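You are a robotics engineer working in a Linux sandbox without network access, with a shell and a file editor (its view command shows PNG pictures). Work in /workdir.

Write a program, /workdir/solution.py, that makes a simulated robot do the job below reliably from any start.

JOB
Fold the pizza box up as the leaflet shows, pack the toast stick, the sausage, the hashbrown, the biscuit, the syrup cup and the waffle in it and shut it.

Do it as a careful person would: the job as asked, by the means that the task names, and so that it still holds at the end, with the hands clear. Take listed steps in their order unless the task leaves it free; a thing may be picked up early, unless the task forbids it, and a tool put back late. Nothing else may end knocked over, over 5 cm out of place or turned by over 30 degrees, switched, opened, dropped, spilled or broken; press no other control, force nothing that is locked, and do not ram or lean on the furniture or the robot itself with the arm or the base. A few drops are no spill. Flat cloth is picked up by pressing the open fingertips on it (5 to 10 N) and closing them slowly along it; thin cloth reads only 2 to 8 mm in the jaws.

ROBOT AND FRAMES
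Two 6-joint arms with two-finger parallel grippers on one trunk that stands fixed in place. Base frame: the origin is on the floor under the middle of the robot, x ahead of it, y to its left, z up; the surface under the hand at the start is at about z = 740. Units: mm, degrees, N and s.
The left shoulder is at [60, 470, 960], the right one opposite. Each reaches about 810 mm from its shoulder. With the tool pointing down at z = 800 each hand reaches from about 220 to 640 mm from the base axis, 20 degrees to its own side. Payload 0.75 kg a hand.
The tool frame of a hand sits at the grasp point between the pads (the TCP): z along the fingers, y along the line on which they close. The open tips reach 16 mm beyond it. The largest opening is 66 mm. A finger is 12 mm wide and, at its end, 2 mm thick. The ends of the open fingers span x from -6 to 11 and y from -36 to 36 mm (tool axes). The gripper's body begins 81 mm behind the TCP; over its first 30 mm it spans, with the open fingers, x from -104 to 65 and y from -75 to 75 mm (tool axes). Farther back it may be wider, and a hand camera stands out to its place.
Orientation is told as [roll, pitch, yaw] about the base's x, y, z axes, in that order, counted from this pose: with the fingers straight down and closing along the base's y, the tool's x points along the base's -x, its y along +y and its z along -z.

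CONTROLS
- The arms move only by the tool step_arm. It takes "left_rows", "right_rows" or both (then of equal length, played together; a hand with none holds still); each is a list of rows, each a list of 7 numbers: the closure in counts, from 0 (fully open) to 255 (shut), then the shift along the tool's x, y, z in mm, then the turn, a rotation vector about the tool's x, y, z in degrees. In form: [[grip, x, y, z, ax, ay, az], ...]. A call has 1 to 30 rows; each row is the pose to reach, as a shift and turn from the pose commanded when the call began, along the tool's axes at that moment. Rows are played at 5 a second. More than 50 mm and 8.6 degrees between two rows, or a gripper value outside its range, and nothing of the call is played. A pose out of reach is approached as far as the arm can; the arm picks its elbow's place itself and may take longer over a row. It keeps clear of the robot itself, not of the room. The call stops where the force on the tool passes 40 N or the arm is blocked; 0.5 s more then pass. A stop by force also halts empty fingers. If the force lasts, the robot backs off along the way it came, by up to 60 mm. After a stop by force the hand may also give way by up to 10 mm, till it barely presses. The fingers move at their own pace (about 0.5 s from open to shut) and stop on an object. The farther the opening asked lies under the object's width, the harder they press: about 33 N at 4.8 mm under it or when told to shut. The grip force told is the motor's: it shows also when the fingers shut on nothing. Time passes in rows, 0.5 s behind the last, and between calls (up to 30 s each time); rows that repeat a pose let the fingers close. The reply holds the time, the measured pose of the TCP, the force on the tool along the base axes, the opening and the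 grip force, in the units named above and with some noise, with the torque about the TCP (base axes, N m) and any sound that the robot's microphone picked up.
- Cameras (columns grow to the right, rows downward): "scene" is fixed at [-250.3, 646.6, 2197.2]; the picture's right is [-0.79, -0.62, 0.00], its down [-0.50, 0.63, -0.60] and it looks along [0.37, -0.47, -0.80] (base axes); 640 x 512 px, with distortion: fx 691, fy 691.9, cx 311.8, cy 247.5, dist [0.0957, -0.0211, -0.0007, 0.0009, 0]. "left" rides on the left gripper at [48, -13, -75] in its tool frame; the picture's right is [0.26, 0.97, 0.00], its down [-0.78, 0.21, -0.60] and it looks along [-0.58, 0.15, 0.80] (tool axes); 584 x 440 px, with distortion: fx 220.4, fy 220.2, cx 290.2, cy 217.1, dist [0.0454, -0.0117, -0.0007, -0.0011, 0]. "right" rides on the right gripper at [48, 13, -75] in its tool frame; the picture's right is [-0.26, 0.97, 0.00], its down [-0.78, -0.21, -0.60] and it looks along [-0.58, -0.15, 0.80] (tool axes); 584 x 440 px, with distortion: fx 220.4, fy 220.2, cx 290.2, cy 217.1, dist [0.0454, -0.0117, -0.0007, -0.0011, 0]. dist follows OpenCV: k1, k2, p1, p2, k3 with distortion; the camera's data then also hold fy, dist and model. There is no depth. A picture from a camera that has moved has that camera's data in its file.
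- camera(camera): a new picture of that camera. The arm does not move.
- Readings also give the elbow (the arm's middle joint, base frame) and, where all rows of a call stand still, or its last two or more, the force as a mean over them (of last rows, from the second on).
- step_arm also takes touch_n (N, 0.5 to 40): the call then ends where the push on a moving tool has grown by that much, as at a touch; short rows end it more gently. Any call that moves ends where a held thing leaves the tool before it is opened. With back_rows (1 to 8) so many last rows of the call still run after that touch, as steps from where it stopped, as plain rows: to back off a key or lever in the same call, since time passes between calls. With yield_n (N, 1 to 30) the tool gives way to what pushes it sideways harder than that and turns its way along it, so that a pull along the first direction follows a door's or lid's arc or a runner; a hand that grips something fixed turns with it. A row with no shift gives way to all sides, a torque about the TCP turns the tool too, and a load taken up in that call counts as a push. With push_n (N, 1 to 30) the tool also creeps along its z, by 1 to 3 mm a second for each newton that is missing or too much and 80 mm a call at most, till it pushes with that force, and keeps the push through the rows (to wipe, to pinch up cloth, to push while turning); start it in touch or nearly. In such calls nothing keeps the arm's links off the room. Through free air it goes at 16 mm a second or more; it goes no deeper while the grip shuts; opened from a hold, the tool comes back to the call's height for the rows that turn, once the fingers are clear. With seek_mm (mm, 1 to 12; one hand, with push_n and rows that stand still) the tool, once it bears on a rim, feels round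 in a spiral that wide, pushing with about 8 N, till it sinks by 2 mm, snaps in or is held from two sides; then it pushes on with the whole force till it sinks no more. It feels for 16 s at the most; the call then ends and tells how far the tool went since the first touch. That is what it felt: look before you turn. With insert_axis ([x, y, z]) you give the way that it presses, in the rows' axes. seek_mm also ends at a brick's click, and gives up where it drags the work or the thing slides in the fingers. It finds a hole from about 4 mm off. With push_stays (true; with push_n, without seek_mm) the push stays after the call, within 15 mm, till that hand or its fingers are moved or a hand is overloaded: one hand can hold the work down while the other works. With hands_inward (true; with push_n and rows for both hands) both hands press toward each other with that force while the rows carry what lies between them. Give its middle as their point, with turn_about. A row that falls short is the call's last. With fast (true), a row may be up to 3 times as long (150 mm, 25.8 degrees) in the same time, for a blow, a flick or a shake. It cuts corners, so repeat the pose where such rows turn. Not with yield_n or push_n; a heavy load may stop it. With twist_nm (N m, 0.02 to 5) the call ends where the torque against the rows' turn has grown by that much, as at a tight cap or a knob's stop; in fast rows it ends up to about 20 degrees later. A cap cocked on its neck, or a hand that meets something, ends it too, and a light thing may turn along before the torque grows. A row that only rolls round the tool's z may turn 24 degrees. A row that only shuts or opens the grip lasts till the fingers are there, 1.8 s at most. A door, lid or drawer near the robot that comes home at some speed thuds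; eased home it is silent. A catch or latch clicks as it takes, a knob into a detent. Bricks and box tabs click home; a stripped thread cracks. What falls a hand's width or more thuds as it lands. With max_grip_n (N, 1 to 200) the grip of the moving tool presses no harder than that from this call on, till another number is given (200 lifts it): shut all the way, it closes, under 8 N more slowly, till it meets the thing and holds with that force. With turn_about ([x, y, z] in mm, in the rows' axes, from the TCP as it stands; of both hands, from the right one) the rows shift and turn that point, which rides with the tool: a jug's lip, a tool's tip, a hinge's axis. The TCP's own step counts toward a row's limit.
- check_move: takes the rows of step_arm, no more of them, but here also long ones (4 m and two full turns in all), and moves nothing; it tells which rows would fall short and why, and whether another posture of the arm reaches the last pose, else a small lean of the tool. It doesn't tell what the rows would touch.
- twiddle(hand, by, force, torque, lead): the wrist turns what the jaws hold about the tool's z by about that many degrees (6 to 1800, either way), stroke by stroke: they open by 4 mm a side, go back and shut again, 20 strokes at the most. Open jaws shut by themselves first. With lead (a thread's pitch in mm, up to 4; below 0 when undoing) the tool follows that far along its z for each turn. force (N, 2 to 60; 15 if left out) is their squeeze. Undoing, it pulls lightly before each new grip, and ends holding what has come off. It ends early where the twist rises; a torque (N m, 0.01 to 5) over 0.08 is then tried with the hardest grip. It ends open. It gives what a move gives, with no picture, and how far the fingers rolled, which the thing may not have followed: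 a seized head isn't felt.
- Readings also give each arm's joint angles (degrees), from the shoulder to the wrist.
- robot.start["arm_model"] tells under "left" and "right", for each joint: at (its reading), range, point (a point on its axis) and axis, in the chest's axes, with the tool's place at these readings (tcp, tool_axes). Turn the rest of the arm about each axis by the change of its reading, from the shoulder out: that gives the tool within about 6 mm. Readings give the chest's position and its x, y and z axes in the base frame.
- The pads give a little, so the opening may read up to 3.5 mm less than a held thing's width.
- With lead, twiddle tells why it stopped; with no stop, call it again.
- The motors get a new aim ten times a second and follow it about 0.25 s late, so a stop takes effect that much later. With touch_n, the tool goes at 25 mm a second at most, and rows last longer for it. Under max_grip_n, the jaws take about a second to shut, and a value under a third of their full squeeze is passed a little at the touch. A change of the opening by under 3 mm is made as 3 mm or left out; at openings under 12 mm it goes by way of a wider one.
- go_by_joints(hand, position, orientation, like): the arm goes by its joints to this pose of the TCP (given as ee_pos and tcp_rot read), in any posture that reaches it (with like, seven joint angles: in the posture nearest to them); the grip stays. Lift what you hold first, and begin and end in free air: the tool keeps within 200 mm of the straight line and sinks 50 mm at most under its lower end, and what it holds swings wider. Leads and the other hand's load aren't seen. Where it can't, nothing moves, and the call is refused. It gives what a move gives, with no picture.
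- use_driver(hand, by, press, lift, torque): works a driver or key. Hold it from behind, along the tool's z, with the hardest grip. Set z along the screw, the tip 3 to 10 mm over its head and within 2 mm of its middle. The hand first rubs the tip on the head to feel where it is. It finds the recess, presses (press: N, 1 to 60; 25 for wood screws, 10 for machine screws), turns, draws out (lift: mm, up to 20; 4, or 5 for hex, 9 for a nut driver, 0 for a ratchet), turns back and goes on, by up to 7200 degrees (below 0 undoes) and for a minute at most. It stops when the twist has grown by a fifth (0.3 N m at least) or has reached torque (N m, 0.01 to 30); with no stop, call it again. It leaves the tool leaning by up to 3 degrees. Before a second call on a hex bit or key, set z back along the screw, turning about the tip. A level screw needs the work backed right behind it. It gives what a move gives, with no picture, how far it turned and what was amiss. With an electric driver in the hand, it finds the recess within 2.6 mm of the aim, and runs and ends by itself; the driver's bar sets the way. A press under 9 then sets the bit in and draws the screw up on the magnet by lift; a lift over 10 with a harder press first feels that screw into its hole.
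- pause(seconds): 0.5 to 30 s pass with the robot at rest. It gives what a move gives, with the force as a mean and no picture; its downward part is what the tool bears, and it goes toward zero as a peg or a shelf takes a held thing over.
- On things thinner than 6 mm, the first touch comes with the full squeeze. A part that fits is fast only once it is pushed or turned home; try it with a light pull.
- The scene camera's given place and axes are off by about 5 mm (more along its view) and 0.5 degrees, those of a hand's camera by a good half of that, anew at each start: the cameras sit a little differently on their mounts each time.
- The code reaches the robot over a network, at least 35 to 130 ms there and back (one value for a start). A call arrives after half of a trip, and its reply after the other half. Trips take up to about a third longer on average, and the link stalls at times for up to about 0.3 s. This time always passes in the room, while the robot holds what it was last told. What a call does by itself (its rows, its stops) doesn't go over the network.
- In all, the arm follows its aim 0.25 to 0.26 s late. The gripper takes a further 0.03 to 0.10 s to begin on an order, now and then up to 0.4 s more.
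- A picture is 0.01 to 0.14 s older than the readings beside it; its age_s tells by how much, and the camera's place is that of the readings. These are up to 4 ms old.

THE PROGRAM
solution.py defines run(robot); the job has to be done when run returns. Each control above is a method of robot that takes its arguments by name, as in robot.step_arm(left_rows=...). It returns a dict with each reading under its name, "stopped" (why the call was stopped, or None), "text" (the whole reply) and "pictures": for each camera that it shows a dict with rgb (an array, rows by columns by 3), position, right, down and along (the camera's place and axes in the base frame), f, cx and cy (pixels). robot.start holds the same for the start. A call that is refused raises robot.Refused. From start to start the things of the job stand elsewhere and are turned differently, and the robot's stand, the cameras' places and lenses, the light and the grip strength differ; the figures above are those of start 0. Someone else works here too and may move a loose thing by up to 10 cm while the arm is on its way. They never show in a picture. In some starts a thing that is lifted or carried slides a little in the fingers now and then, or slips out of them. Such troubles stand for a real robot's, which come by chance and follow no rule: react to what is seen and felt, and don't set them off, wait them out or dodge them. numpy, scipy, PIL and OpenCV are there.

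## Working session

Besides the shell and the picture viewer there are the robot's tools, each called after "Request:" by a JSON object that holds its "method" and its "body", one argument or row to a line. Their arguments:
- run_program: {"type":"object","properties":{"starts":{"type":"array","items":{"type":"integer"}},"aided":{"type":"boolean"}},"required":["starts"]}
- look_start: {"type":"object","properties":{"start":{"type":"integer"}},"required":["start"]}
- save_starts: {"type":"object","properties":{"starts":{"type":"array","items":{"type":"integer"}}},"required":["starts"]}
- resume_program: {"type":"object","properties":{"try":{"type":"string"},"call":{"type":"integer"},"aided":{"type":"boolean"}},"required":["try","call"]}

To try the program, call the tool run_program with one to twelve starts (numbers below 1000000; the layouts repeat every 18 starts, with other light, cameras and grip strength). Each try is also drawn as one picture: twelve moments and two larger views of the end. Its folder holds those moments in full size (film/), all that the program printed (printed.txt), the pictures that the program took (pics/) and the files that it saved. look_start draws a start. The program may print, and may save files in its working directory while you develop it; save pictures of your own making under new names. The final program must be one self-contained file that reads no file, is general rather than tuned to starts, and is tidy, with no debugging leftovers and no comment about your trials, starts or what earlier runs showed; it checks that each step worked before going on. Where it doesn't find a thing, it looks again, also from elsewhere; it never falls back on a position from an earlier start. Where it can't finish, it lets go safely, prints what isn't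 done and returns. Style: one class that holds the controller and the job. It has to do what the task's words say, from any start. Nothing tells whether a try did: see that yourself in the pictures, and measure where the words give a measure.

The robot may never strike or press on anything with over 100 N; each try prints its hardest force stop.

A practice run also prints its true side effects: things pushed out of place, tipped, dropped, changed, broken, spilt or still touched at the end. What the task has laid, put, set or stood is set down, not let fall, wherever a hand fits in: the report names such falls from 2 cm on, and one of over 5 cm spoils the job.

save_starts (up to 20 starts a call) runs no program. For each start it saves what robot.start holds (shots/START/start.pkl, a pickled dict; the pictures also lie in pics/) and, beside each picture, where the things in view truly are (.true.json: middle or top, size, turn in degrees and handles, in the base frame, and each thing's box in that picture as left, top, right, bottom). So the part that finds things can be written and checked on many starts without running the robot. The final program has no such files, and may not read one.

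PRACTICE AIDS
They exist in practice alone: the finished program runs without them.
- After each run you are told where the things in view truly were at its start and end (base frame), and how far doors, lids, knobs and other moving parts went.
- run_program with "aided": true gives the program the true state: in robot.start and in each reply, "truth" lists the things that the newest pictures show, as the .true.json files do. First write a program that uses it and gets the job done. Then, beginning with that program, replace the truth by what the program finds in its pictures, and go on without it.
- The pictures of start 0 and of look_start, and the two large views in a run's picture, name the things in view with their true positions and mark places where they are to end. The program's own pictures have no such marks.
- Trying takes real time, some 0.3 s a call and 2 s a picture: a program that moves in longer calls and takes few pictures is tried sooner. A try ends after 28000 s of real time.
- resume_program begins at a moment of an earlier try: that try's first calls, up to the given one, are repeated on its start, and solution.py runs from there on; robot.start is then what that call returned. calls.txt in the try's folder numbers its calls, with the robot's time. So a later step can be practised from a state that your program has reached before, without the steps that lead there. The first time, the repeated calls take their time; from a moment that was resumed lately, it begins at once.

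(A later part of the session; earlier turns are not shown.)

```bash
cd /workdir && cat src/e_walls.py && cat exp/e16.py && cat src/x_job.py
```

```text
    # ------------------------------------------------------------------ the front wall

    def together(self, *steps, speed=7.0):
        """Moves both hands in step; a step gives, for each hand, a waypoint."""
        tracks = {hand: [(self.aim[hand], self.width[hand], self.force[hand])] for hand in HANDS}
        for step in steps:
            parts = {hand: self.track(hand, [step[hand]], speed, tracks[hand][-1]) for hand in HANDS}
            count = max(map(len, parts.values()))
            for hand in HANDS:
                start = tracks[hand][-1]
                tracks[hand] += self.track(hand, [step[hand]], speed, start, count)
        self.play({hand: track[1:] for hand, track in tracks.items()})

    def outside(self, sense, slant, y, z, lean, width):
        """The left hand's pose with its outer fingertip there, leaning out over the front wall and along it."""
        axes = turn(self.way(-lean, 0, 0)) @ turn(self.way(0, -slant, 0))
        across, along = axes @ self.way(0, 1, 0), axes @ -Z
        return (self.at(0, y, z) - across * width / 2,
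                np.array([np.cross(across * sense, along), across * sense, along]).T, width)

    def holding_floor(self, height=0.0):
        """The right hand's pose with both fingertips on the back of the floor."""
        return self.at(0, -62, CARD + 1.5 + height), self.tool((0, 0.4, -1), (-1, 0, 0)), 56.0

    def front_cost(self, spot):
        """The cost of working on the front wall with the left hand, while the right one holds the floor."""
        wall = spot(0, 101.5)
        ahead, toward = spot(0, 102.5) - wall, SHOULDER["left"][:2] - wall
        reach = np.linalg.norm(toward, axis=1)
        bearing = np.degrees(np.arctan2(ahead[:, 0] * toward[:, 1] - ahead[:, 1] * toward[:, 0], (ahead * toward).sum(1)))
        return (0.4 * excess(reach - 540) + 2 * excess(reach - 690) + 1.2 * excess(np.abs(bearing - 35) - 8)
                + 2 * excess(BEAM + 105 - np.minimum(wall[:, 0], spot(0, -100)[:, 0] + 10))
                + 3 * excess(15 - on_map(self.room, spot(0, 175))) + 3 * excess(25 - on_map(self.support, spot(0, 165))))

    def survey_left(self):
        """Learns how the left hand and its camera sit, from views of the box's front."""
        toward = (self.at(0, 100, 0) - SHOULDER["left"]) * [1, 1, 0]
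        out, pictures = unit(toward), []
        for back, side, lean, yaw, height in ((150, 0, 10, 0, 170), (110, 50, 30, 60, 160), (110, -10, 30, -60, 160),
                                              (50, 20, 38, -90, 150), (50, 20, 38, 90, 150)):
            tip = SHOULDER["left"] + out * min(np.linalg.norm(toward) - back, 560 + 3.3 * lean) + np.cross(Z, out) * side
            tool = turn(np.cross(out, Z) * lean) @ turn(Z * (np.degrees(np.arctan2(out[1], out[0])) + yaw)) @ DOWN
            self.travel("left", vec(max(tip[0], BEAM + 130), tip[1], TABLE + height), tool, height=0)
            pictures.append(self.shoot("left"))
        self.sight_fingers(pictures)
        for picture in pictures:
            self.observe(picture)

    def fold_front(self):
        """The left hand raises the front wall, rolls the inner wall over the ears and clamps the two together."""
        def arc(radius, angle):
            a = np.radians(angle)
            return 101.5 + radius * np.cos(a), 1.5 + radius * np.sin(a), 33 + 9 * (angle / 90) ** 2, OPEN

        def rolled(angle):
            """The step that holds the inner wall that far below the level. The inner fingertip draws
            toward the wall's edge all along: pushed the other way, it would lock."""
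            a, radius = np.radians(angle), np.interp(angle, [0, 45, 90], [29, 37, 42])
            height = np.interp(angle, [0, 15, 30, 45, 60, 90], [44, 41, 36, 30, 23, 12.6])
            inner = (vec(98.5, 61) - vec(3.8, 6.4) * angle / 90 - vec(np.cos(a), np.sin(a)) * radius
                     + vec(-np.sin(a), np.cos(a)) * 1.5)
            dy, dz = inner - [103, height]
            return 103, height, np.degrees(np.arctan2(dz, -dy)), np.hypot(dy, dz)

        rise = [arc(*place) for place in ((49, 16), (47, 30), (46, 45), (46, 60), (46, 72), (45.5, 82), (45, 88))]
        over = [(103, 46, 46, OPEN), (103, 46, 46, 46)] + [rolled(angle) for angle in range(0, 91, 10)]

        def cost(sense, slant, nearer):
            steps = [arc(60, 0)] + rise + [(y + nearer, *rest) for y, *rest in over]
            room = min(on_map(self.room, self.at(x, 103 + nearer, 0)[None])[0] for x in (-100, -50, 0, 50, 100))
            return (self.strain("left", [self.outside(sense, slant, *step) for step in steps]) + abs(slant) / 2
                    + nearer / 4 + 5 * (nearer > 0) * (1 + excess(15 - room))
                    + excess(BEAM + 105 + 1.7 * slant - self.at(0, 100, 0)[0]) / 2)

        sense, slant, nearer = min(product((1, -1), range(-16, 33, 4), range(0, 71, 10)), key=lambda way: cost(*way))
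        self.log("front", sense, slant, nearer, cost(sense, slant, nearer))
        if cost(sense, slant, nearer) == np.inf:
            raise Failed("the left hand can't reach the front wall")
        outside = partial(self.outside, sense, slant)
        self.travel("left", *outside(175, 80, 33, OPEN))
        self.look("left")
        self.travel("right", *self.holding_floor(12))
        self.settle("right")
        self.press("right", self.holding_floor(), 18)
        held = self.pose("right")[0] - self.at(0, 0, 0)

        def fingertip():
            """Where the outer fingertip is from the wall's crease; the box is where the right hand holds it."""
            self.state[BOX][:2] = (self.pose("right")[0] - held)[:2]
            return self.local(self.fingertips("left", sense)[1])[1:] - [101.5, 1.5]

        def go(step):
            fingertip()
            self.move("left", outside(*step), speed=4)
            self.tell(f"go {np.round(step)} {fingertip() + [101.5, 1.5]}", "left")

        def slip_under():
            for y in np.arange(165, 149, -3.0):
                self.move("left", (*outside(y, low, 33, OPEN), -Z), speed=3)
                self.tell(f"feel {y} {fingertip()}", "left")
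                if fingertip()[0] + 101.5 > y + 3.5:
                    return False
            return True

        self.move("left", outside(190, 60, 33, OPEN), outside(174, 10, 33, OPEN), speed=14)
        self.settle("left")
        self.press("left", outside(171, 1.2, 33, OPEN), 7)
        low = fingertip()[1] + 2
        for count in range(4):
            self.move("left", outside(169, low + 0.5, 33, OPEN), speed=4)
            if slip_under():
                break
            for angles in ((0, 2, 4, 7), (10, 14, 18), (23, 28, 33), (38, 43, 48)):
                radius = np.linalg.norm(fingertip())
                self.move("left", *[(*outside(*arc(radius, a)), turn(self.way(a, 0, 0)) @ self.way(0, -7, 2))
                                    for a in angles], speed=5)
                self.tell(f"lift {fingertip()}", "left")
            self.move("left", *[outside(*arc(*place)) for place in ((64, 35), (68, 20), (69, 6))], speed=6)
        else:
            raise Failed("the front wall doesn't come up")
        for step in rise + rise[-1:]:
            go(step)
            self.strive("left")
        self.peek("up")
        if nearer:
            self.state[BOX][:2] += self.way(0, nearer, 0)[:2]
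            self.together({"left": outside(*rise[-1]),
                           "right": (*self.holding_floor(), self.force["right"] + self.way(0, 7, 0))}, speed=6)
            self.tell("dragged", "left")
        self.squeeze = 14.0
        for step in over:
            go(step)
        self.peek("clamped")
        self.hook("clamped", outside)

    # ------------------------------------------------------------------ the lid

    def lid_pose(self, back, lid):
        """The lid's rotation and shift with the back wall and the lid folded that far."""
        state = self.state.copy()
        state[[FOLD["back"], FOLD["lid"]]] = back, lid
        return panel_poses(state)["lid"]

    def lift_lid(self):
        """Takes the far wing between the fingers and swings the lid up, so that it stays half raised."""
        def pose(back, lid, sense, width, height=0.0):
            rotation, shift = self.lid_pose(back, lid)
            return (rotation @ vec(92, -262, 22 + height) + shift,
                    rotation @ turn(X * 48) @ turn(Z * 90 * sense) @ DOWN, width)

        swing = [(0, 0), (8, 8), (16, 16), (26, 25), (36, 34), (46, 42), (55, 50)]
        sense = 1
        self.log("strain", [self.strain("right", [pose(*angles, sense, 0) for angles in swing]) for sense in (1, -1)], pose(0, 0, 1, 0)[1][:, 0])
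        self.travel("right", *pose(0, 0, sense, 40, 45))
        self.settle("right")
        self.move("right", pose(0, 0, sense, 40), speed=12)
        self.squeeze = 200.0
        self.grip("right", 0, rows=2)
        self.peek("wing held")
        for angles in swing[1:]:
            if self.strain("right", [pose(*angles, sense, 0)]) == np.inf:
                swing = swing[:swing.index(angles)]
                break
            self.move("right", pose(*angles, sense, 0), speed=12)
            self.peek(f"swing {angles}")
        self.call("pause", seconds=HOLD)
        self.move("right", *[pose(*angles, sense, 0) for angles in swing[-2:2:-1]], speed=12)
        self.grip("right", 40, rows=2)
        self.move("right", pose(*swing[3], sense, 40, 60), speed=20)
        self.peek("lid free")

    def pushing(self, back, lid, along, lean, gap=0.0):
        """The right hand's pose with both fingertips on the lid's outer face, that far from its crease."""
        rotation, shift = self.lid_pose(back, lid)
        return (rotation @ vec(0, -157.2 - along, -3 - gap) + shift,
                turn(self.way(lean, 0, 0)) @ self.tool(-Z, -X), 50.0)

    def push_lid(self):
        steps = [(12, 10, 160, 62), (25, 20, 155, 62), (40, 28, 150, 60), (58, 28, 110, 56), (75, 25, 65, 52),
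                 (88, 28, 55, 46), (90, 40, 55, 38), (90, 50, 55, 30), (90, 60, 58, 24), (90, 70, 62, 18),
                 (90, 80, 70, 12), (90, 88, 80, 8)]
        self.travel("right", *self.pushing(0, 12, 230, 62), height=TABLE + 260)
        for step in steps:
            self.move("right", self.pushing(*step), speed=10)
            self.peek(f"push {step}")
def home(j):
    def turned(spot):
        a = spot(0, 1) - spot(0, 0)
        yaw = np.degrees(np.arctan2(-a[:, 0], a[:, 1])) % 360
        return 3 * np.where(yaw > 270, 0, yaw) + 0.2 * np.linalg.norm(spot(0, -80) - [400, -400], axis=1)
    j.relocate()
    for k in range(5):
        if -40 < wrap(j.state[BOX][2]) < 40: break
        goal, wall, _ = j.best_place([turned])
        j.shift(wall, goal); j.relocate(); j.tell("shifted")

def experiment(j):
    j.sync("right"); j.cheat = True
    home(j)
    j.make_room(j.front_cost)
    for side in SIDES:
        j.shift(side, j.state[BOX].copy())
    j.relocate(); j.tell("ready")
    j.park("right")
    j.survey_left()
    j.mark("ready")
    def hook(name, outside):
        j.squeeze = 200.0
        j.grip("left", 0, rows=3); j.peek("hard"); j.tell("hard", "left")
        j.squeeze = 12.0
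        j.grip("left", 0, rows=2)
        j.move("left", (*outside(103, 8, 0, 9)[:2], 0, -Z * 10), speed=2); j.peek("down"); j.tell("down", "left")
        j.squeeze = 200.0
        j.move("left", (*outside(103, 12, 0, 9)[:2], 0), speed=2); j.grip("left", 0, rows=2); j.peek("hard2"); j.tell("hard2", "left")
        j.move("left", outside(113, 14, 0, 30), speed=5); j.peek("loose")
        j.move("left", outside(118, 70, 0, 40), outside(130, 90, 20, 40), speed=12); j.peek("left off")
        j.move("right", j.holding_floor(80), speed=12); j.peek("right off")
        j.outside_ = outside
    j.hook = hook
    j.fold_front()
    j.snap('scene'); j.forget(BOX, [5, 5, 2]); j.relocate(); j.tell("latched")
    j.lift_lid()
    j.sync("scene")
    j.travel("left", *j.outside_(125, 30, 42, 0))
    j.move("left", j.outside_(106, 25, 42, 0), speed=5)
    j.push_lid()
    j.press("right", j.pushing(90, 90, 100, 8), 8); j.peek("pressed")
    j.call("pause", seconds=10)
    j.move("right", j.pushing(90, 90, 100, 8, 15), speed=3); j.peek("released")
    j.move("right", j.pushing(90, 90, 100, 8, 150), speed=15); j.peek("released")
    j.snap("scene")
    j.tell("end")

    # ------------------------------------------------------------------ the job

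    def get_ready(self):
        """Clears the view, finds the blank and maps the table; then learns how the right hand and its camera sit."""
        first = dict(self.reading["pictures"]["scene"], name="scene")
        for hand in HANDS:
            self.anchor(hand)
        self.play({hand: self.track(hand, [(PARKED[hand], DOWN)], 45) for hand in HANDS})
        picture = self.shoot("scene")
        self.find_blank(picture)
        self.observe(picture)
        self.map_table([picture, first])
        pictures = []
        for (x, y, z), along, yaw in (((-20, -300, 130), (0, 0, -1), 10), ((-20, -200, 130), (0, -0.3, -1), 80),
                                      ((-50, -60, 130), (0.3, 0, -1), 0), ((0, -60, 130), (0, 0.3, -1), -70),
                                      ((-90, -120, 70), (0, 0, -1), 90)):
            tip = self.at(x, y, z)
            self.travel("right", tip + X * excess(BEAM + 110 - tip[0]), self.tool(along, turn(Z * yaw) @ Y), height=0)
            pictures.append(self.shoot("right"))
        self.sight_fingers(pictures)
        for picture in pictures:
            self.observe(picture)
        self.mark("cal")

    def fold_sides(self):
        self.fold_all(self.stand_up, self.crease_cost, [(side, along) for side in SIDES for along in (-60, 0, 65)])

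    def bend_inner_wall(self):
        self.fold_all(self.stand_up, self.crease_cost, [("inner", 0)])

    def fold_ears(self):
        self.fold_all(self.fold_ear, self.ear_cost, [
            (f"{side} {end} ear", (s, e)) for side, s in SIDES.items() for end, e in (("front", 1), ("back", -1))])

    def fold_wings(self):
        self.fold_all(self.stand_up, self.crease_cost,
                      [(side + " wing", along) for side in SIDES for along in (-225, -265, -305)])
        self.fold_all(self.stand_up, self.crease_cost, [("flap", 0)])
```

```bash
cd /workdir && cat src/c_vision.py src/c_wplace.py
```

```text
    # ------------------------------------------------------------------ seeing

    def shoot(self, name):
        """A new picture, with the joint angles and the mount of the camera that took it."""
        picture = dict(self.call("camera", camera=name)["pictures"][name], name=name)
        if name in HANDS:
            tip, tool = self.read_pose(name)
            picture["joints"] = self.read_joints(name)
            picture["mount"] = ((picture["position"] - tip) @ tool, tool.T @ camera_axes(picture))
            picture["opening"] = self.reading[name + "_width"]
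        return picture

    def camera_pose(self, picture, state=None):
        """The camera's true place and axes."""
        state = self.state if state is None else state
        name = picture["name"]
        if name == "scene":
            return picture["position"] + state[SCENE][:3], turn(state[SCENE][3:]) @ camera_axes(picture)
        tip, tool = forward(name, picture["joints"] + state[JOINTS[name]])
        tool = turn(state[WOBBLE][3:]) @ tool @ turn(state[MOUNT[name]])
        place, axes = picture["mount"]
        return tip + state[WOBBLE][:3] + tool @ (place + self.camera_shift[name]), tool @ axes

    def project(self, picture, points, state=None):
        place, axes = self.camera_pose(picture, state)
        return pixels(picture, (points - place) @ axes)

    def sight_fingers(self, pictures):
        """Finds how a hand's camera sits, from the edges of the open fingers in its pictures."""
        lines = []
        for s in (-1, 1):
            lines += [((2.5, 33 * s, 0), (-3.5, 33 * s, 0), Z), ((-5.6, 33 * s, -4.7), (-9.6, 33 * s, -57.7), -X),
                      ((6.05, 37.6 * s, -4.7), (10.9, 46.9 * s, -27.7), Y * s)]
        points = np.concatenate([np.linspace(a, b, 8) for a, b, _ in lines])
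        ways = np.repeat([unit(vec(*b) - vec(*a)) for a, b, _ in lines], 8, 0)
        outs = np.repeat([out for _, _, out in lines], 8, 0)
        first = pictures[0]
        red = np.mean([cv2.GaussianBlur(p["rgb"][..., 0].astype(np.float32), (0, 0), 0.7) for p in pictures], 0)
        place, axes = first["mount"]
        shift = vec(0, 0, -1.7)

        def seen(offset, at=points):
            return pixels(first, (at - place - offset) @ axes)

        for span in (18, 10, 5, 3):
            spot = seen(shift)
            normal = unit(seen(shift, points + ways) - spot)[:, ::-1] * [-1, 1]
            normal *= np.sign(((seen(shift, points + outs) - spot) * normal).sum(1))[:, None]
            steps = np.arange(-span - 2, span + 2.01, 0.25)
            line = sample(red, spot[:, None] + steps[:, None] * normal[:, None])
            rise = (line[:, 12:-4] - line[:, 4:-12]) / (line[:, :-16] + 30)
            found = rise.max(1) > 0.25
            target = spot + steps[8:-8][rise.argmax(1), None] * normal
            for _ in range(5):
                miss = ((target - seen(shift)) * normal).sum(1)
                slope = np.stack([((seen(shift + d) - seen(shift)) * normal).sum(1) for d in np.eye(3)], 1)
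                weight = found / (1 + (miss / max(0.5, span / 5)) ** 2)
                shift = shift + np.linalg.solve(slope.T @ (slope * weight[:, None]) + np.eye(3) / 50,
                                                slope.T @ (weight * miss) - shift / 50)
        self.camera_shift[first["name"]] = shift

    def top_view(self, picture, height, corner, size, scale):
        """The picture as seen from straight above at that height; rows run along x, columns along y."""
        x, y = np.meshgrid(*(corner[i] + np.arange(0, size[i], scale) for i in (0, 1)), indexing="ij")
        place, axes = self.camera_pose(picture)
        points = (np.stack([x, y, np.full_like(x, height)], -1) - place) @ axes
        spot = pixels(picture, points).astype(np.float32)
        spot[np.hypot(points[..., 0], points[..., 1]) > 1.8 * points[..., 2]] = -9
        return cv2.remap(picture["rgb"], spot[..., 0], spot[..., 1], cv2.INTER_LINEAR)

    def find_blank(self, picture):
        """Finds the flat blank anywhere on the table; tells how well it matches, from 0 to 1."""
        corner, scale, half = vec(-250, -1150), 5.0, 72
        view = self.top_view(picture, TABLE + CARD, corner, (1400, 2100), scale).astype(np.float32)
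        warmth = np.log((view[..., 0] + 8) / (view[..., 2] + 8))
        card = ((warmth < 0.42) & (view[..., 2] > 85)).astype(np.float32)
        wood = ((warmth > 0.55) & (view[..., 0] > 60)).astype(np.float32)
        middle = vec(0, -90, 0)
        best = (-1,)
        for yaw in range(-180, 180, 3):
            shape = np.zeros((2 * half + 1,) * 2, np.uint8)
            for *_, outline in PANELS.values():
                points = (np.c_[outline, np.zeros(len(outline))] - middle) @ turn(Z * yaw).T / scale + half
                cv2.fillPoly(shape, [np.round(points[:, 1::-1]).astype(np.int32)], 1)
            rim = cv2.dilate(shape, np.ones((7, 7))) - shape
            score = cv2.matchTemplate(card - wood, np.float32(shape / shape.sum() - 0.5 * rim / rim.sum()),
                                      cv2.TM_CCORR) / 1.5
            row, column = np.unravel_index(score.argmax(), score.shape)
            best = max(best, (score.max(), yaw, row, column))
        score, yaw, row, column = best
        self.state[BOX] = [*(corner + (vec(row, column) + half) * scale - (turn(Z * yaw) @ middle)[:2]), yaw]
        self.forget(BOX, [15, 15, 3])
        return score

    def map_table(self, pictures):
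        """Maps how far each place lies from the table's rim and from the things that stand on it."""
        views = [self.top_view(picture, TABLE, MAP_CORNER, MAP_SIZE, MAP_STEP) for picture in pictures]
        blank = np.zeros(views[0].shape[:2], np.uint8)
        for *_, outline in PANELS.values():
            corners = np.array([self.at(x, y, 0)[:2] for x, y in outline])
            cv2.fillPoly(blank, [np.int32((corners - MAP_CORNER)[:, ::-1] / MAP_STEP + 0.5)], 1)
        around = cv2.dilate(blank, np.ones((21, 21))) > blank
        table = cv2.dilate(blank, np.ones((5, 5)))
        for view in views:
            red, green, blue = cv2.split(cv2.GaussianBlur(view.astype(np.float32), (0, 0), 0.7) + 8)
            hue, warm = np.log(red / green), np.log(red / blue) > 0.42
            table |= (warm & (red > 0.6 * np.median(red[around & warm]))
                      & (np.abs(hue - np.median(hue[around & warm])) < 0.17))
        parts = cv2.connectedComponents(cv2.morphologyEx(table, cv2.MORPH_OPEN, np.ones((7, 7))))[1]
        table = parts == np.median(parts[blank > 0])
        unseen = cv2.dilate(np.uint8(~views[0].any(-1)), np.ones((5, 5))) > 0
        free = table | unseen & (depth_map(table) > -70)
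        free[:int(np.median(table[:, blank.any(0)].argmax(0))) + 6] = True
        self.room, self.support = depth_map(free), depth_map(table)

    def forget(self, where, spread):
        """Widens the doubt about a part of the state."""
        index = np.atleast_1d(np.arange(STATE_SIZE)[where])
        self.covariance[index, index] += np.square(spread)

    def edge_points(self, state, local):
        poses = panel_poses(state)
        points = np.zeros_like(local)
        for name, (rotation, shift) in poses.items():
            mine = EDGE_PANEL == name
            points[mine] = local[mine] @ rotation.T + shift
        return points

    @staticmethod
    def hidden(eye, points, state):
        """Which of the box's edge points lie behind another of its panels."""
        covered = np.zeros(len(points), bool)
        for name, (rotation, shift) in panel_poses(state).items():
            a, b = (eye - shift) @ rotation - Z * CARD / 2, (points - shift) @ rotation - Z * CARD / 2
            crosses = (a[2] * b[:, 2] < 0) & (np.abs(b[:, 2]) > CARD / 2 + 0.5) & (EDGE_PANEL != name)
            outline = np.float32(PANELS[name][3])
            for i in np.flatnonzero(crosses & ~covered):
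                hit = a + (b[i] - a) * a[2] / (a[2] - b[i, 2])
                covered[i] = cv2.pointPolygonTest(outline, (hit[0], hit[1]), True) > -3
        return covered

    @staticmethod
    def tints(picture):
        """The picture's blue, in which card is bright, and its warmth, in which wood is."""
        rgb = cv2.GaussianBlur(picture["rgb"].astype(np.float32), (0, 0), 0.7)
        return rgb[..., 2], np.log((rgb[..., 0] + 8) / (rgb[..., 2] + 8))

    def search(self, picture, panels, step):
        """The state with the box moved, by some steps of that many mm, to where its outline best parts card from wood."""
        blue, warmth = self.tints(picture)
        card, wood = (warmth < 0.42) & (blue > 55), warmth > 0.55
        eye, axes = self.camera_pose(picture)
        points = self.edge_points(self.state, EDGE_PLACE + Z * CARD / 2)
        out = self.edge_points(self.state, EDGE_PLACE + Z * CARD / 2 + EDGE_OUT) - points
        pick = np.flatnonzero(~self.hidden(eye, points, self.state) & np.isin(EDGE_PANEL, panels))[::2]
        ray = unit(points - eye)
        out = unit(out - ray * (out * ray).sum(1, keepdims=True))
        margin = (0.7 * step + 2 * np.linalg.norm(points - eye, axis=1) / picture["f"])[:, None]
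        steps = np.arange(-10, 11)
        shifts = np.stack(np.meshgrid(steps, steps, [0]), -1).reshape(-1, 1, 3)
        middle, best = self.at(0, 0, 0), (-np.inf,)
        for yaw in np.arange(-8, 9) * 0.35 * step:
            spots = []
            for side in (-1, 1):
                moved = ((points + side * margin * out)[pick] - middle) @ turn(Z * yaw).T + middle + shifts * step
                ahead = (moved - eye) @ axes
                spot = np.round(pixels(picture, ahead)).astype(int)
                inside = np.all((spot >= 0) & (spot < card.shape[::-1]), -1) & in_view(ahead)
                spots.append((spot[..., 1] * inside, spot[..., 0] * inside))
            score = ((card[spots[0]] & wood[spots[1]]).sum(1) - 0.5 * (wood[spots[0]] & inside).sum(1)
                     - 0.5 * np.linalg.norm(shifts[:, 0], axis=1) - 1.5 * abs(yaw) / step)
            best = max(best, (score.max(), *shifts[score.argmax(), 0, :2] * step, yaw))
        state = self.state.copy()
        state[BOX] += best[1:]
        return state

    def fit_edges(self, picture, state, prior, panels):
        """Fits the state, from a guess, to the cut edges of these panels."""
        blue, warmth = self.tints(picture)
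        trust = np.linalg.inv(self.covariance)
        loose = np.diag(self.covariance) > 1e-4
        for limit in (24, 14, 8, 5, 3, 3):
            eye, axes = self.camera_pose(picture, state)
            floor = self.edge_points(state, EDGE_PLACE)
            up = self.edge_points(state, EDGE_PLACE + Z) - floor
            local = EDGE_PLACE + np.outer(((eye - floor) * up).sum(1) > 0, Z * CARD)

            def seen(state, at=local):
                return self.project(picture, self.edge_points(state, at), state)

            spot = seen(state)
            normal = unit(seen(state, local + EDGE_WAY) - spot)[:, ::-1] * [-1, 1]
            normal *= np.sign(((seen(state, local + EDGE_OUT) - spot) * normal).sum(1))[:, None]
            slope = np.zeros((len(spot), STATE_SIZE))
            slope[:, loose] = np.stack([((seen(state + d) - spot) * normal).sum(1) / 0.01
                                        for d in np.eye(STATE_SIZE)[loose] * 0.01], 1)
            points = self.edge_points(state, local)
            visible = (np.isin(EDGE_PANEL, panels) & in_view((points - eye) @ axes) & ~self.hidden(eye, points, state)
                       & np.all((spot > 4) & (spot < vec(*blue.shape[::-1]) - 5), 1))
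            doubt = np.sqrt(np.einsum("ij,jk,ik->i", slope, self.covariance, slope))
            span = np.minimum(limit, 3 + 3 * doubt)[:, None]
            steps = np.arange(-limit - 4, limit + 4.01, 0.5)
            where = spot[:, None] + steps[:, None] * normal[:, None]
            b, w = sample(blue, where), sample(warmth, where)
            steps = steps[8:-8]
            fall = b[:, 6:-10] - b[:, 10:-6]
            card_ends = (w[:, 2:-14] < 0.42) & (b[:, 2:-14] > 55) & (np.maximum(w[:, 13:-3], w[:, 16:]) > w[:, 2:-14] + 0.25)
            score = fall * card_ends * (np.abs(steps) <= span) * (1 - 0.3 * (steps / span) ** 2)
            k, i = score[:, 1:-1].argmax(1) + 1, np.arange(len(spot))
            before, peak, after = fall[i, k - 1], fall[i, k], fall[i, k + 1]
            usable = visible & (score[i, k] > 12) & (peak >= before) & (peak >= after)
            miss = steps[k] + 0.25 * (before - after) / np.minimum(before - 2 * peak + after, -1e-6)
            step = np.zeros(STATE_SIZE)
            for round_ in range(6):
                noise = max(0.5, limit / (3 + 1.5 * round_))
                weight = usable * 0.2 / noise ** 2 / (1 + ((miss - slope @ step) / noise) ** 2) ** 2
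                posterior = np.linalg.inv(slope.T @ (slope * weight[:, None]) + trust)
                step = posterior @ (slope.T @ (weight * miss) - trust @ (state - prior))
            state = state + step
        wrong = visible & (w[:, :6].min(1) > 0.55) & (b[:, :6].min(1) > 15)
        return Fit(state, (posterior + posterior.T) / 2, (usable & (np.abs(miss - slope @ step) < 1.2)).sum(), wrong.sum())

    def observe(self, picture):
        """Corrects the state by a picture of the box, trying several guesses where the doubt is wide."""
        self.state[WOBBLE] = 0
        self.covariance[WOBBLE, :] = self.covariance[:, WOBBLE] = 0
        self.forget(WOBBLE, [0.7, 0.7, 0.7, 0.2, 0.2, 0.2])
        doubt = np.sqrt(np.diag(self.covariance))
        unsure = [name for name in CREASES if doubt[FOLD[name]] > 10]
        panels = [name for name in PANELS if not any(name in family(other) for other in unsure)]
        guesses = [self.state] + [self.search(picture, panels, step)
                                  for step, least in ((3.5, 1), (11.0, 10)) if doubt[BOX][2] > least]

        def best_of(fits):
            return max(fits, key=lambda fit: fit.right - fit.wrong)

        best = best_of(self.fit_edges(picture, guess, self.state, panels) for guess in guesses)
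        for name in unsure:
            panels += [name] + [other for other in family(name) if other not in unsure]
            guesses = np.tile([best.state, self.state], (5, 1, 1))
            guesses[1:, :, FOLD[name]] = [[0], [35], [65], [90]]
            best = best_of(self.fit_edges(picture, guess, prior, panels) for guess, prior in guesses)
        self.seen(picture, best)
        if best.right < 16 + 3 * best.wrong:
            raise Failed("the box isn't where it was")
        self.state, self.covariance = best.state, best.covariance

    # ------------------------------------------------------------------ the box's frame

    def at(self, x, y, z):
        """A point of the box's frame in the base frame."""
        return turn(Z * self.state[BOX][2]) @ vec(x, y, z) + vec(*self.state[BOX][:2], TABLE)

    def way(self, x, y, z):
        return turn(Z * self.state[BOX][2]) @ vec(x, y, z)

    def local(self, point):
        return (point - self.at(0, 0, 0)) @ turn(Z * self.state[BOX][2])

    def tool(self, along, closing):
        """Tool axes with the fingers along one direction of the box's frame, closing along another."""
        z = unit(self.way(*along))
        x = unit(np.cross(self.way(*closing), z))
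        return np.array([x, np.cross(z, x), z]).T

    # ------------------------------------------------------------------ finding the box and moving it

    def look(self, camera="right"):
        self.observe(self.shoot(camera))

    def angle(self, name):
        """A fold's angle, the inner wall's with that of the wall's top; 0 while it is in doubt."""
        share = np.isin(np.arange(STATE_SIZE), [FOLD[name], FOLD["top" if name == "inner" else name]]) * 1.0
        return share @ self.state * (share @ self.covariance @ share < 7 ** 2)

    def disturb(self, name, angle):
        """Notes that a panel is being worked on, and should end at about that angle."""
        self.state[FOLD[name]] = angle
        self.forget(FOLD[name], 15)
        if name == "inner":
            self.state[[FOLD["top"], FOLD[name]]] = angle / 2
        self.forget(BOX, [8, 8, 3])
        for other in CREASES:
            self.forget(FOLD[other], 3 * (self.state[FOLD[other]] > 20) * (name in family(other)))

    def park(self, hand):
        self.travel(hand, PARKED[hand], DOWN, OPEN)

    def view(self, point, heading):
        """Brings the right hand near a point of the box's frame, with its camera turned about that way."""
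        tip = self.at(*point)
        radial = (tip - SHOULDER["right"]) * [1, 1, 0]
        tip += X * excess(BEAM + 115 - tip[0]) - unit(radial) * excess(np.linalg.norm(radial) - 520)
        tools = (turn(Z * (self.state[BOX][2] + heading + extra)) @ DOWN for extra in (0, 20, -20, 40, -40))
        tool = next((tool for tool in tools if self.reaches("right", tip, tool, 6)), DOWN)
        self.travel("right", tip, tool, OPEN)

    def relocate(self):
        """Finds the box anew: from above, then over a wider range, then with the scene camera."""
        for camera, spread in (("right", [12, 12, 4]), ("right", [60, 60, 14]), ("scene", [60, 60, 14])):
            if camera == "scene":
                self.park("right")
            else:
                self.view((10, -80, 210), 0)
            self.forget(BOX, spread)
            try:
                return self.look(camera)
            except Failed:
                continue
        raise Failed("the box can't be found")

    def best_place(self, costs):
        """Among poses of the box, the one at which one of these ways of doing a step costs least.

        A cost is a function of `spot`, which tells where a point of the box lies in each pose.
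        Returns the pose, the side wall by which to move the box there, and the best way's index.
        """
        walls = [side for side in SIDES if self.angle(side) > 66]
        steps = np.arange(-20, 21) * 12.0
        moves = np.stack(np.meshgrid(steps, steps, np.arange(-10, 11) * 6.0 if walls else [0.0]), -1).reshape(-1, 3)
        moving = moves.any(1)

        def spot(x, y, share=1.0):
            poses = self.state[BOX] + moves * share
            cos, sin = np.cos(np.radians(poses[:, 2])), np.sin(np.radians(poses[:, 2]))
            return poses[:, :2] + np.stack([cos * x - sin * y, sin * x + cos * y], -1)

        front = max(self.local(self.edge_points(self.state, EDGE_PLACE))[:, 1].max(), 104) + 2
        rim = np.concatenate([np.linspace(a, b, 8) for s in (1, -1) for a, b in (
            ((0, front), (s * 95, front)), ((s * 95, front), (s * 150, min(front - 45, 150))),
            ((s * 150, min(front - 45, 150)), (s * 150, -100)), ((s * 150, -100), (s * 136, -325)),
            ((s * 136, -325), (s * 40, -395)))])
        room, *midway = (np.min([on_map(self.room, spot(*point, share)) for point in rim], 0)
                         for share in (1, 0.35, 0.7))
        tightest = np.min([room, *midway], 0)
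        total = (3 * moving * excess(18 - room) + 30 * excess(min(room[~moving][0] - 3, 8) - tightest)
                 + 3 * excess(60 - np.minimum(*(on_map(self.support, spot(0, y)) for y in (0, -160))))
                 + excess(110 - np.min([spot(*point)[:, 0] for point in rim[::4]], 0))
                 + 16 * moving + 0.04 * np.linalg.norm(moves * [1, 1, 3], axis=1))
        handles = np.array([self.upright_cost(spot(SIDES[side] * 99, -30), 90) + self.upright_cost(
            spot(SIDES[side] * 99, -30, 0), 90) for side in walls] or [0 * total])
        ways = np.array([cost(spot) for cost in costs])
        total += handles.min(0) * moving + ways.min(0)
        best = total.argmin()
        self.log("place", moves[best], round(total[best]), round(ways[:, best].min()), "now", round(total[~moving][0]), "room", round(room[best]))
        return self.state[BOX] + moves[best], walls and walls[handles[:, best].argmin()], ways[:, best].argmin()

    @staticmethod
    def upright_cost(places, span):
        """The cost of working at these places with the right hand upright, when it is that wide."""
        reach = np.linalg.norm(places - SHOULDER["right"][:2], axis=-1)
        return 2 * (excess(BEAM + span - places[:, 0]) + excess(reach - 555) + excess(250 - reach))

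    def crease_cost(self, name, along, spot):
        """The cost of raising a panel there. The arm is stiffest across its own plane, and a push
        within that plane changes the force on the pin."""
        _, point, axis, _ = PANELS[name]
        origin, axis, out = point + np.abs(axis[:2]) * along, axis[:2], np.cross(Z, axis)[:2]
        radial = spot(*origin) - SHOULDER["right"][:2]
        reach = np.linalg.norm(radial, axis=1)
        cosine = np.clip((radial * (spot(*origin + out) - spot(*origin))).sum(1) / reach, -1, 1)
        angle = np.degrees(np.arccos(cosine))
        margin = np.minimum(
            np.interp(angle, [0, 15, 30, 45, 105, 120, 135, 180], [450, 490, 525, 535, 500, 450, 410, 395]) - reach,
            reach - np.interp(angle, [0, 30, 60, 120, 180], [320, 260, 220, 230, 300]))
        nearest = np.min([spot(*origin + out * a + axis * b)[:, 0] for a, b in (
            (105, 30), (105, -30), (25, 110), (25, -110), (-150, 60), (-150, -60))], 0)
        return (22000 * np.abs(cosine) / reach + 2 * excess(20 - margin) + 2 * excess(BEAM + 5 - nearest)
                + 3 * excess(20 - on_map(self.support, spot(*origin + out * 60))))

    def make_room(self, *costs):
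        """Slides the box to where one of these ways of doing a step is easiest; tells which."""
        for count in range(4):
            goal, wall, way = self.best_place(costs)
            if count == 3 or np.array_equal(goal, self.state[BOX]):
                return way
            if wall:
                self.shift(wall, goal)
            else:
                self.drag(goal)
            self.relocate()

    def drag(self, goal):
        """Presses both fingertips on the middle of the flat blank and slides it to a place."""
        way = vec(*(goal - self.state[BOX])[:2], 0)
        start, tool = self.at(0, -85, CARD), self.tool(-Z, Y)
        self.travel("right", start + Z * 10, tool, OPEN)
        self.press("right", (start, tool, OPEN), 7)
        before = self.pose("right")[0]
        self.bear("right", [(start + way * 1.15, tool, OPEN)], unit(way) * 2.5 - Z * 7, speed=8, rows=7)
        self.state[BOX][:2] += 0.87 * (self.pose("right")[0] - before)[:2]
        self.move("right", (self.pose("right")[0] + Z * 10, tool), speed=5)

    def shift(self, side, goal):
        """Takes a side wall between the fingers and slides the box to a pose."""
        start = self.state[BOX].copy()

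        def pose(place, height, sense, width):
            axes = turn(Z * place[2])
            return (vec(*place[:2], TABLE + height) + axes @ vec(SIDES[side] * 99, -30, 0),
                    axes @ turn(Z * 90 * sense) @ DOWN, width)

        sense = min((1, -1), key=lambda sense: self.strain("right", [pose(p, 28, sense, 0) for p in (start, goal)]))
        self.travel("right", *pose(start, 28, sense, 50))
        self.squeeze = 200.0
        self.grip("right", 0, rows=2)
        if not 0.8 < self.opening() < 5:
            self.disturb(side, 60)
            raise Failed("the side wall isn't between the fingers")
        before = self.pose("right")
        count = 1 + int(abs(goal[2] - start[2]) / 4)
        self.move("right", *[pose(start + (goal - start) * k / count, 29, sense, 0) for k in range(1, count + 1)],
                  speed=16)
        after = self.pose("right")
        yaw = turn_of(after[1] @ before[1].T)[2]
        self.state[BOX] = [*(after[0] + turn(Z * yaw) @ (self.at(0, 0, 0) - before[0]))[:2], start[2] + yaw]
        self.grip("right", 50, rows=2)
```

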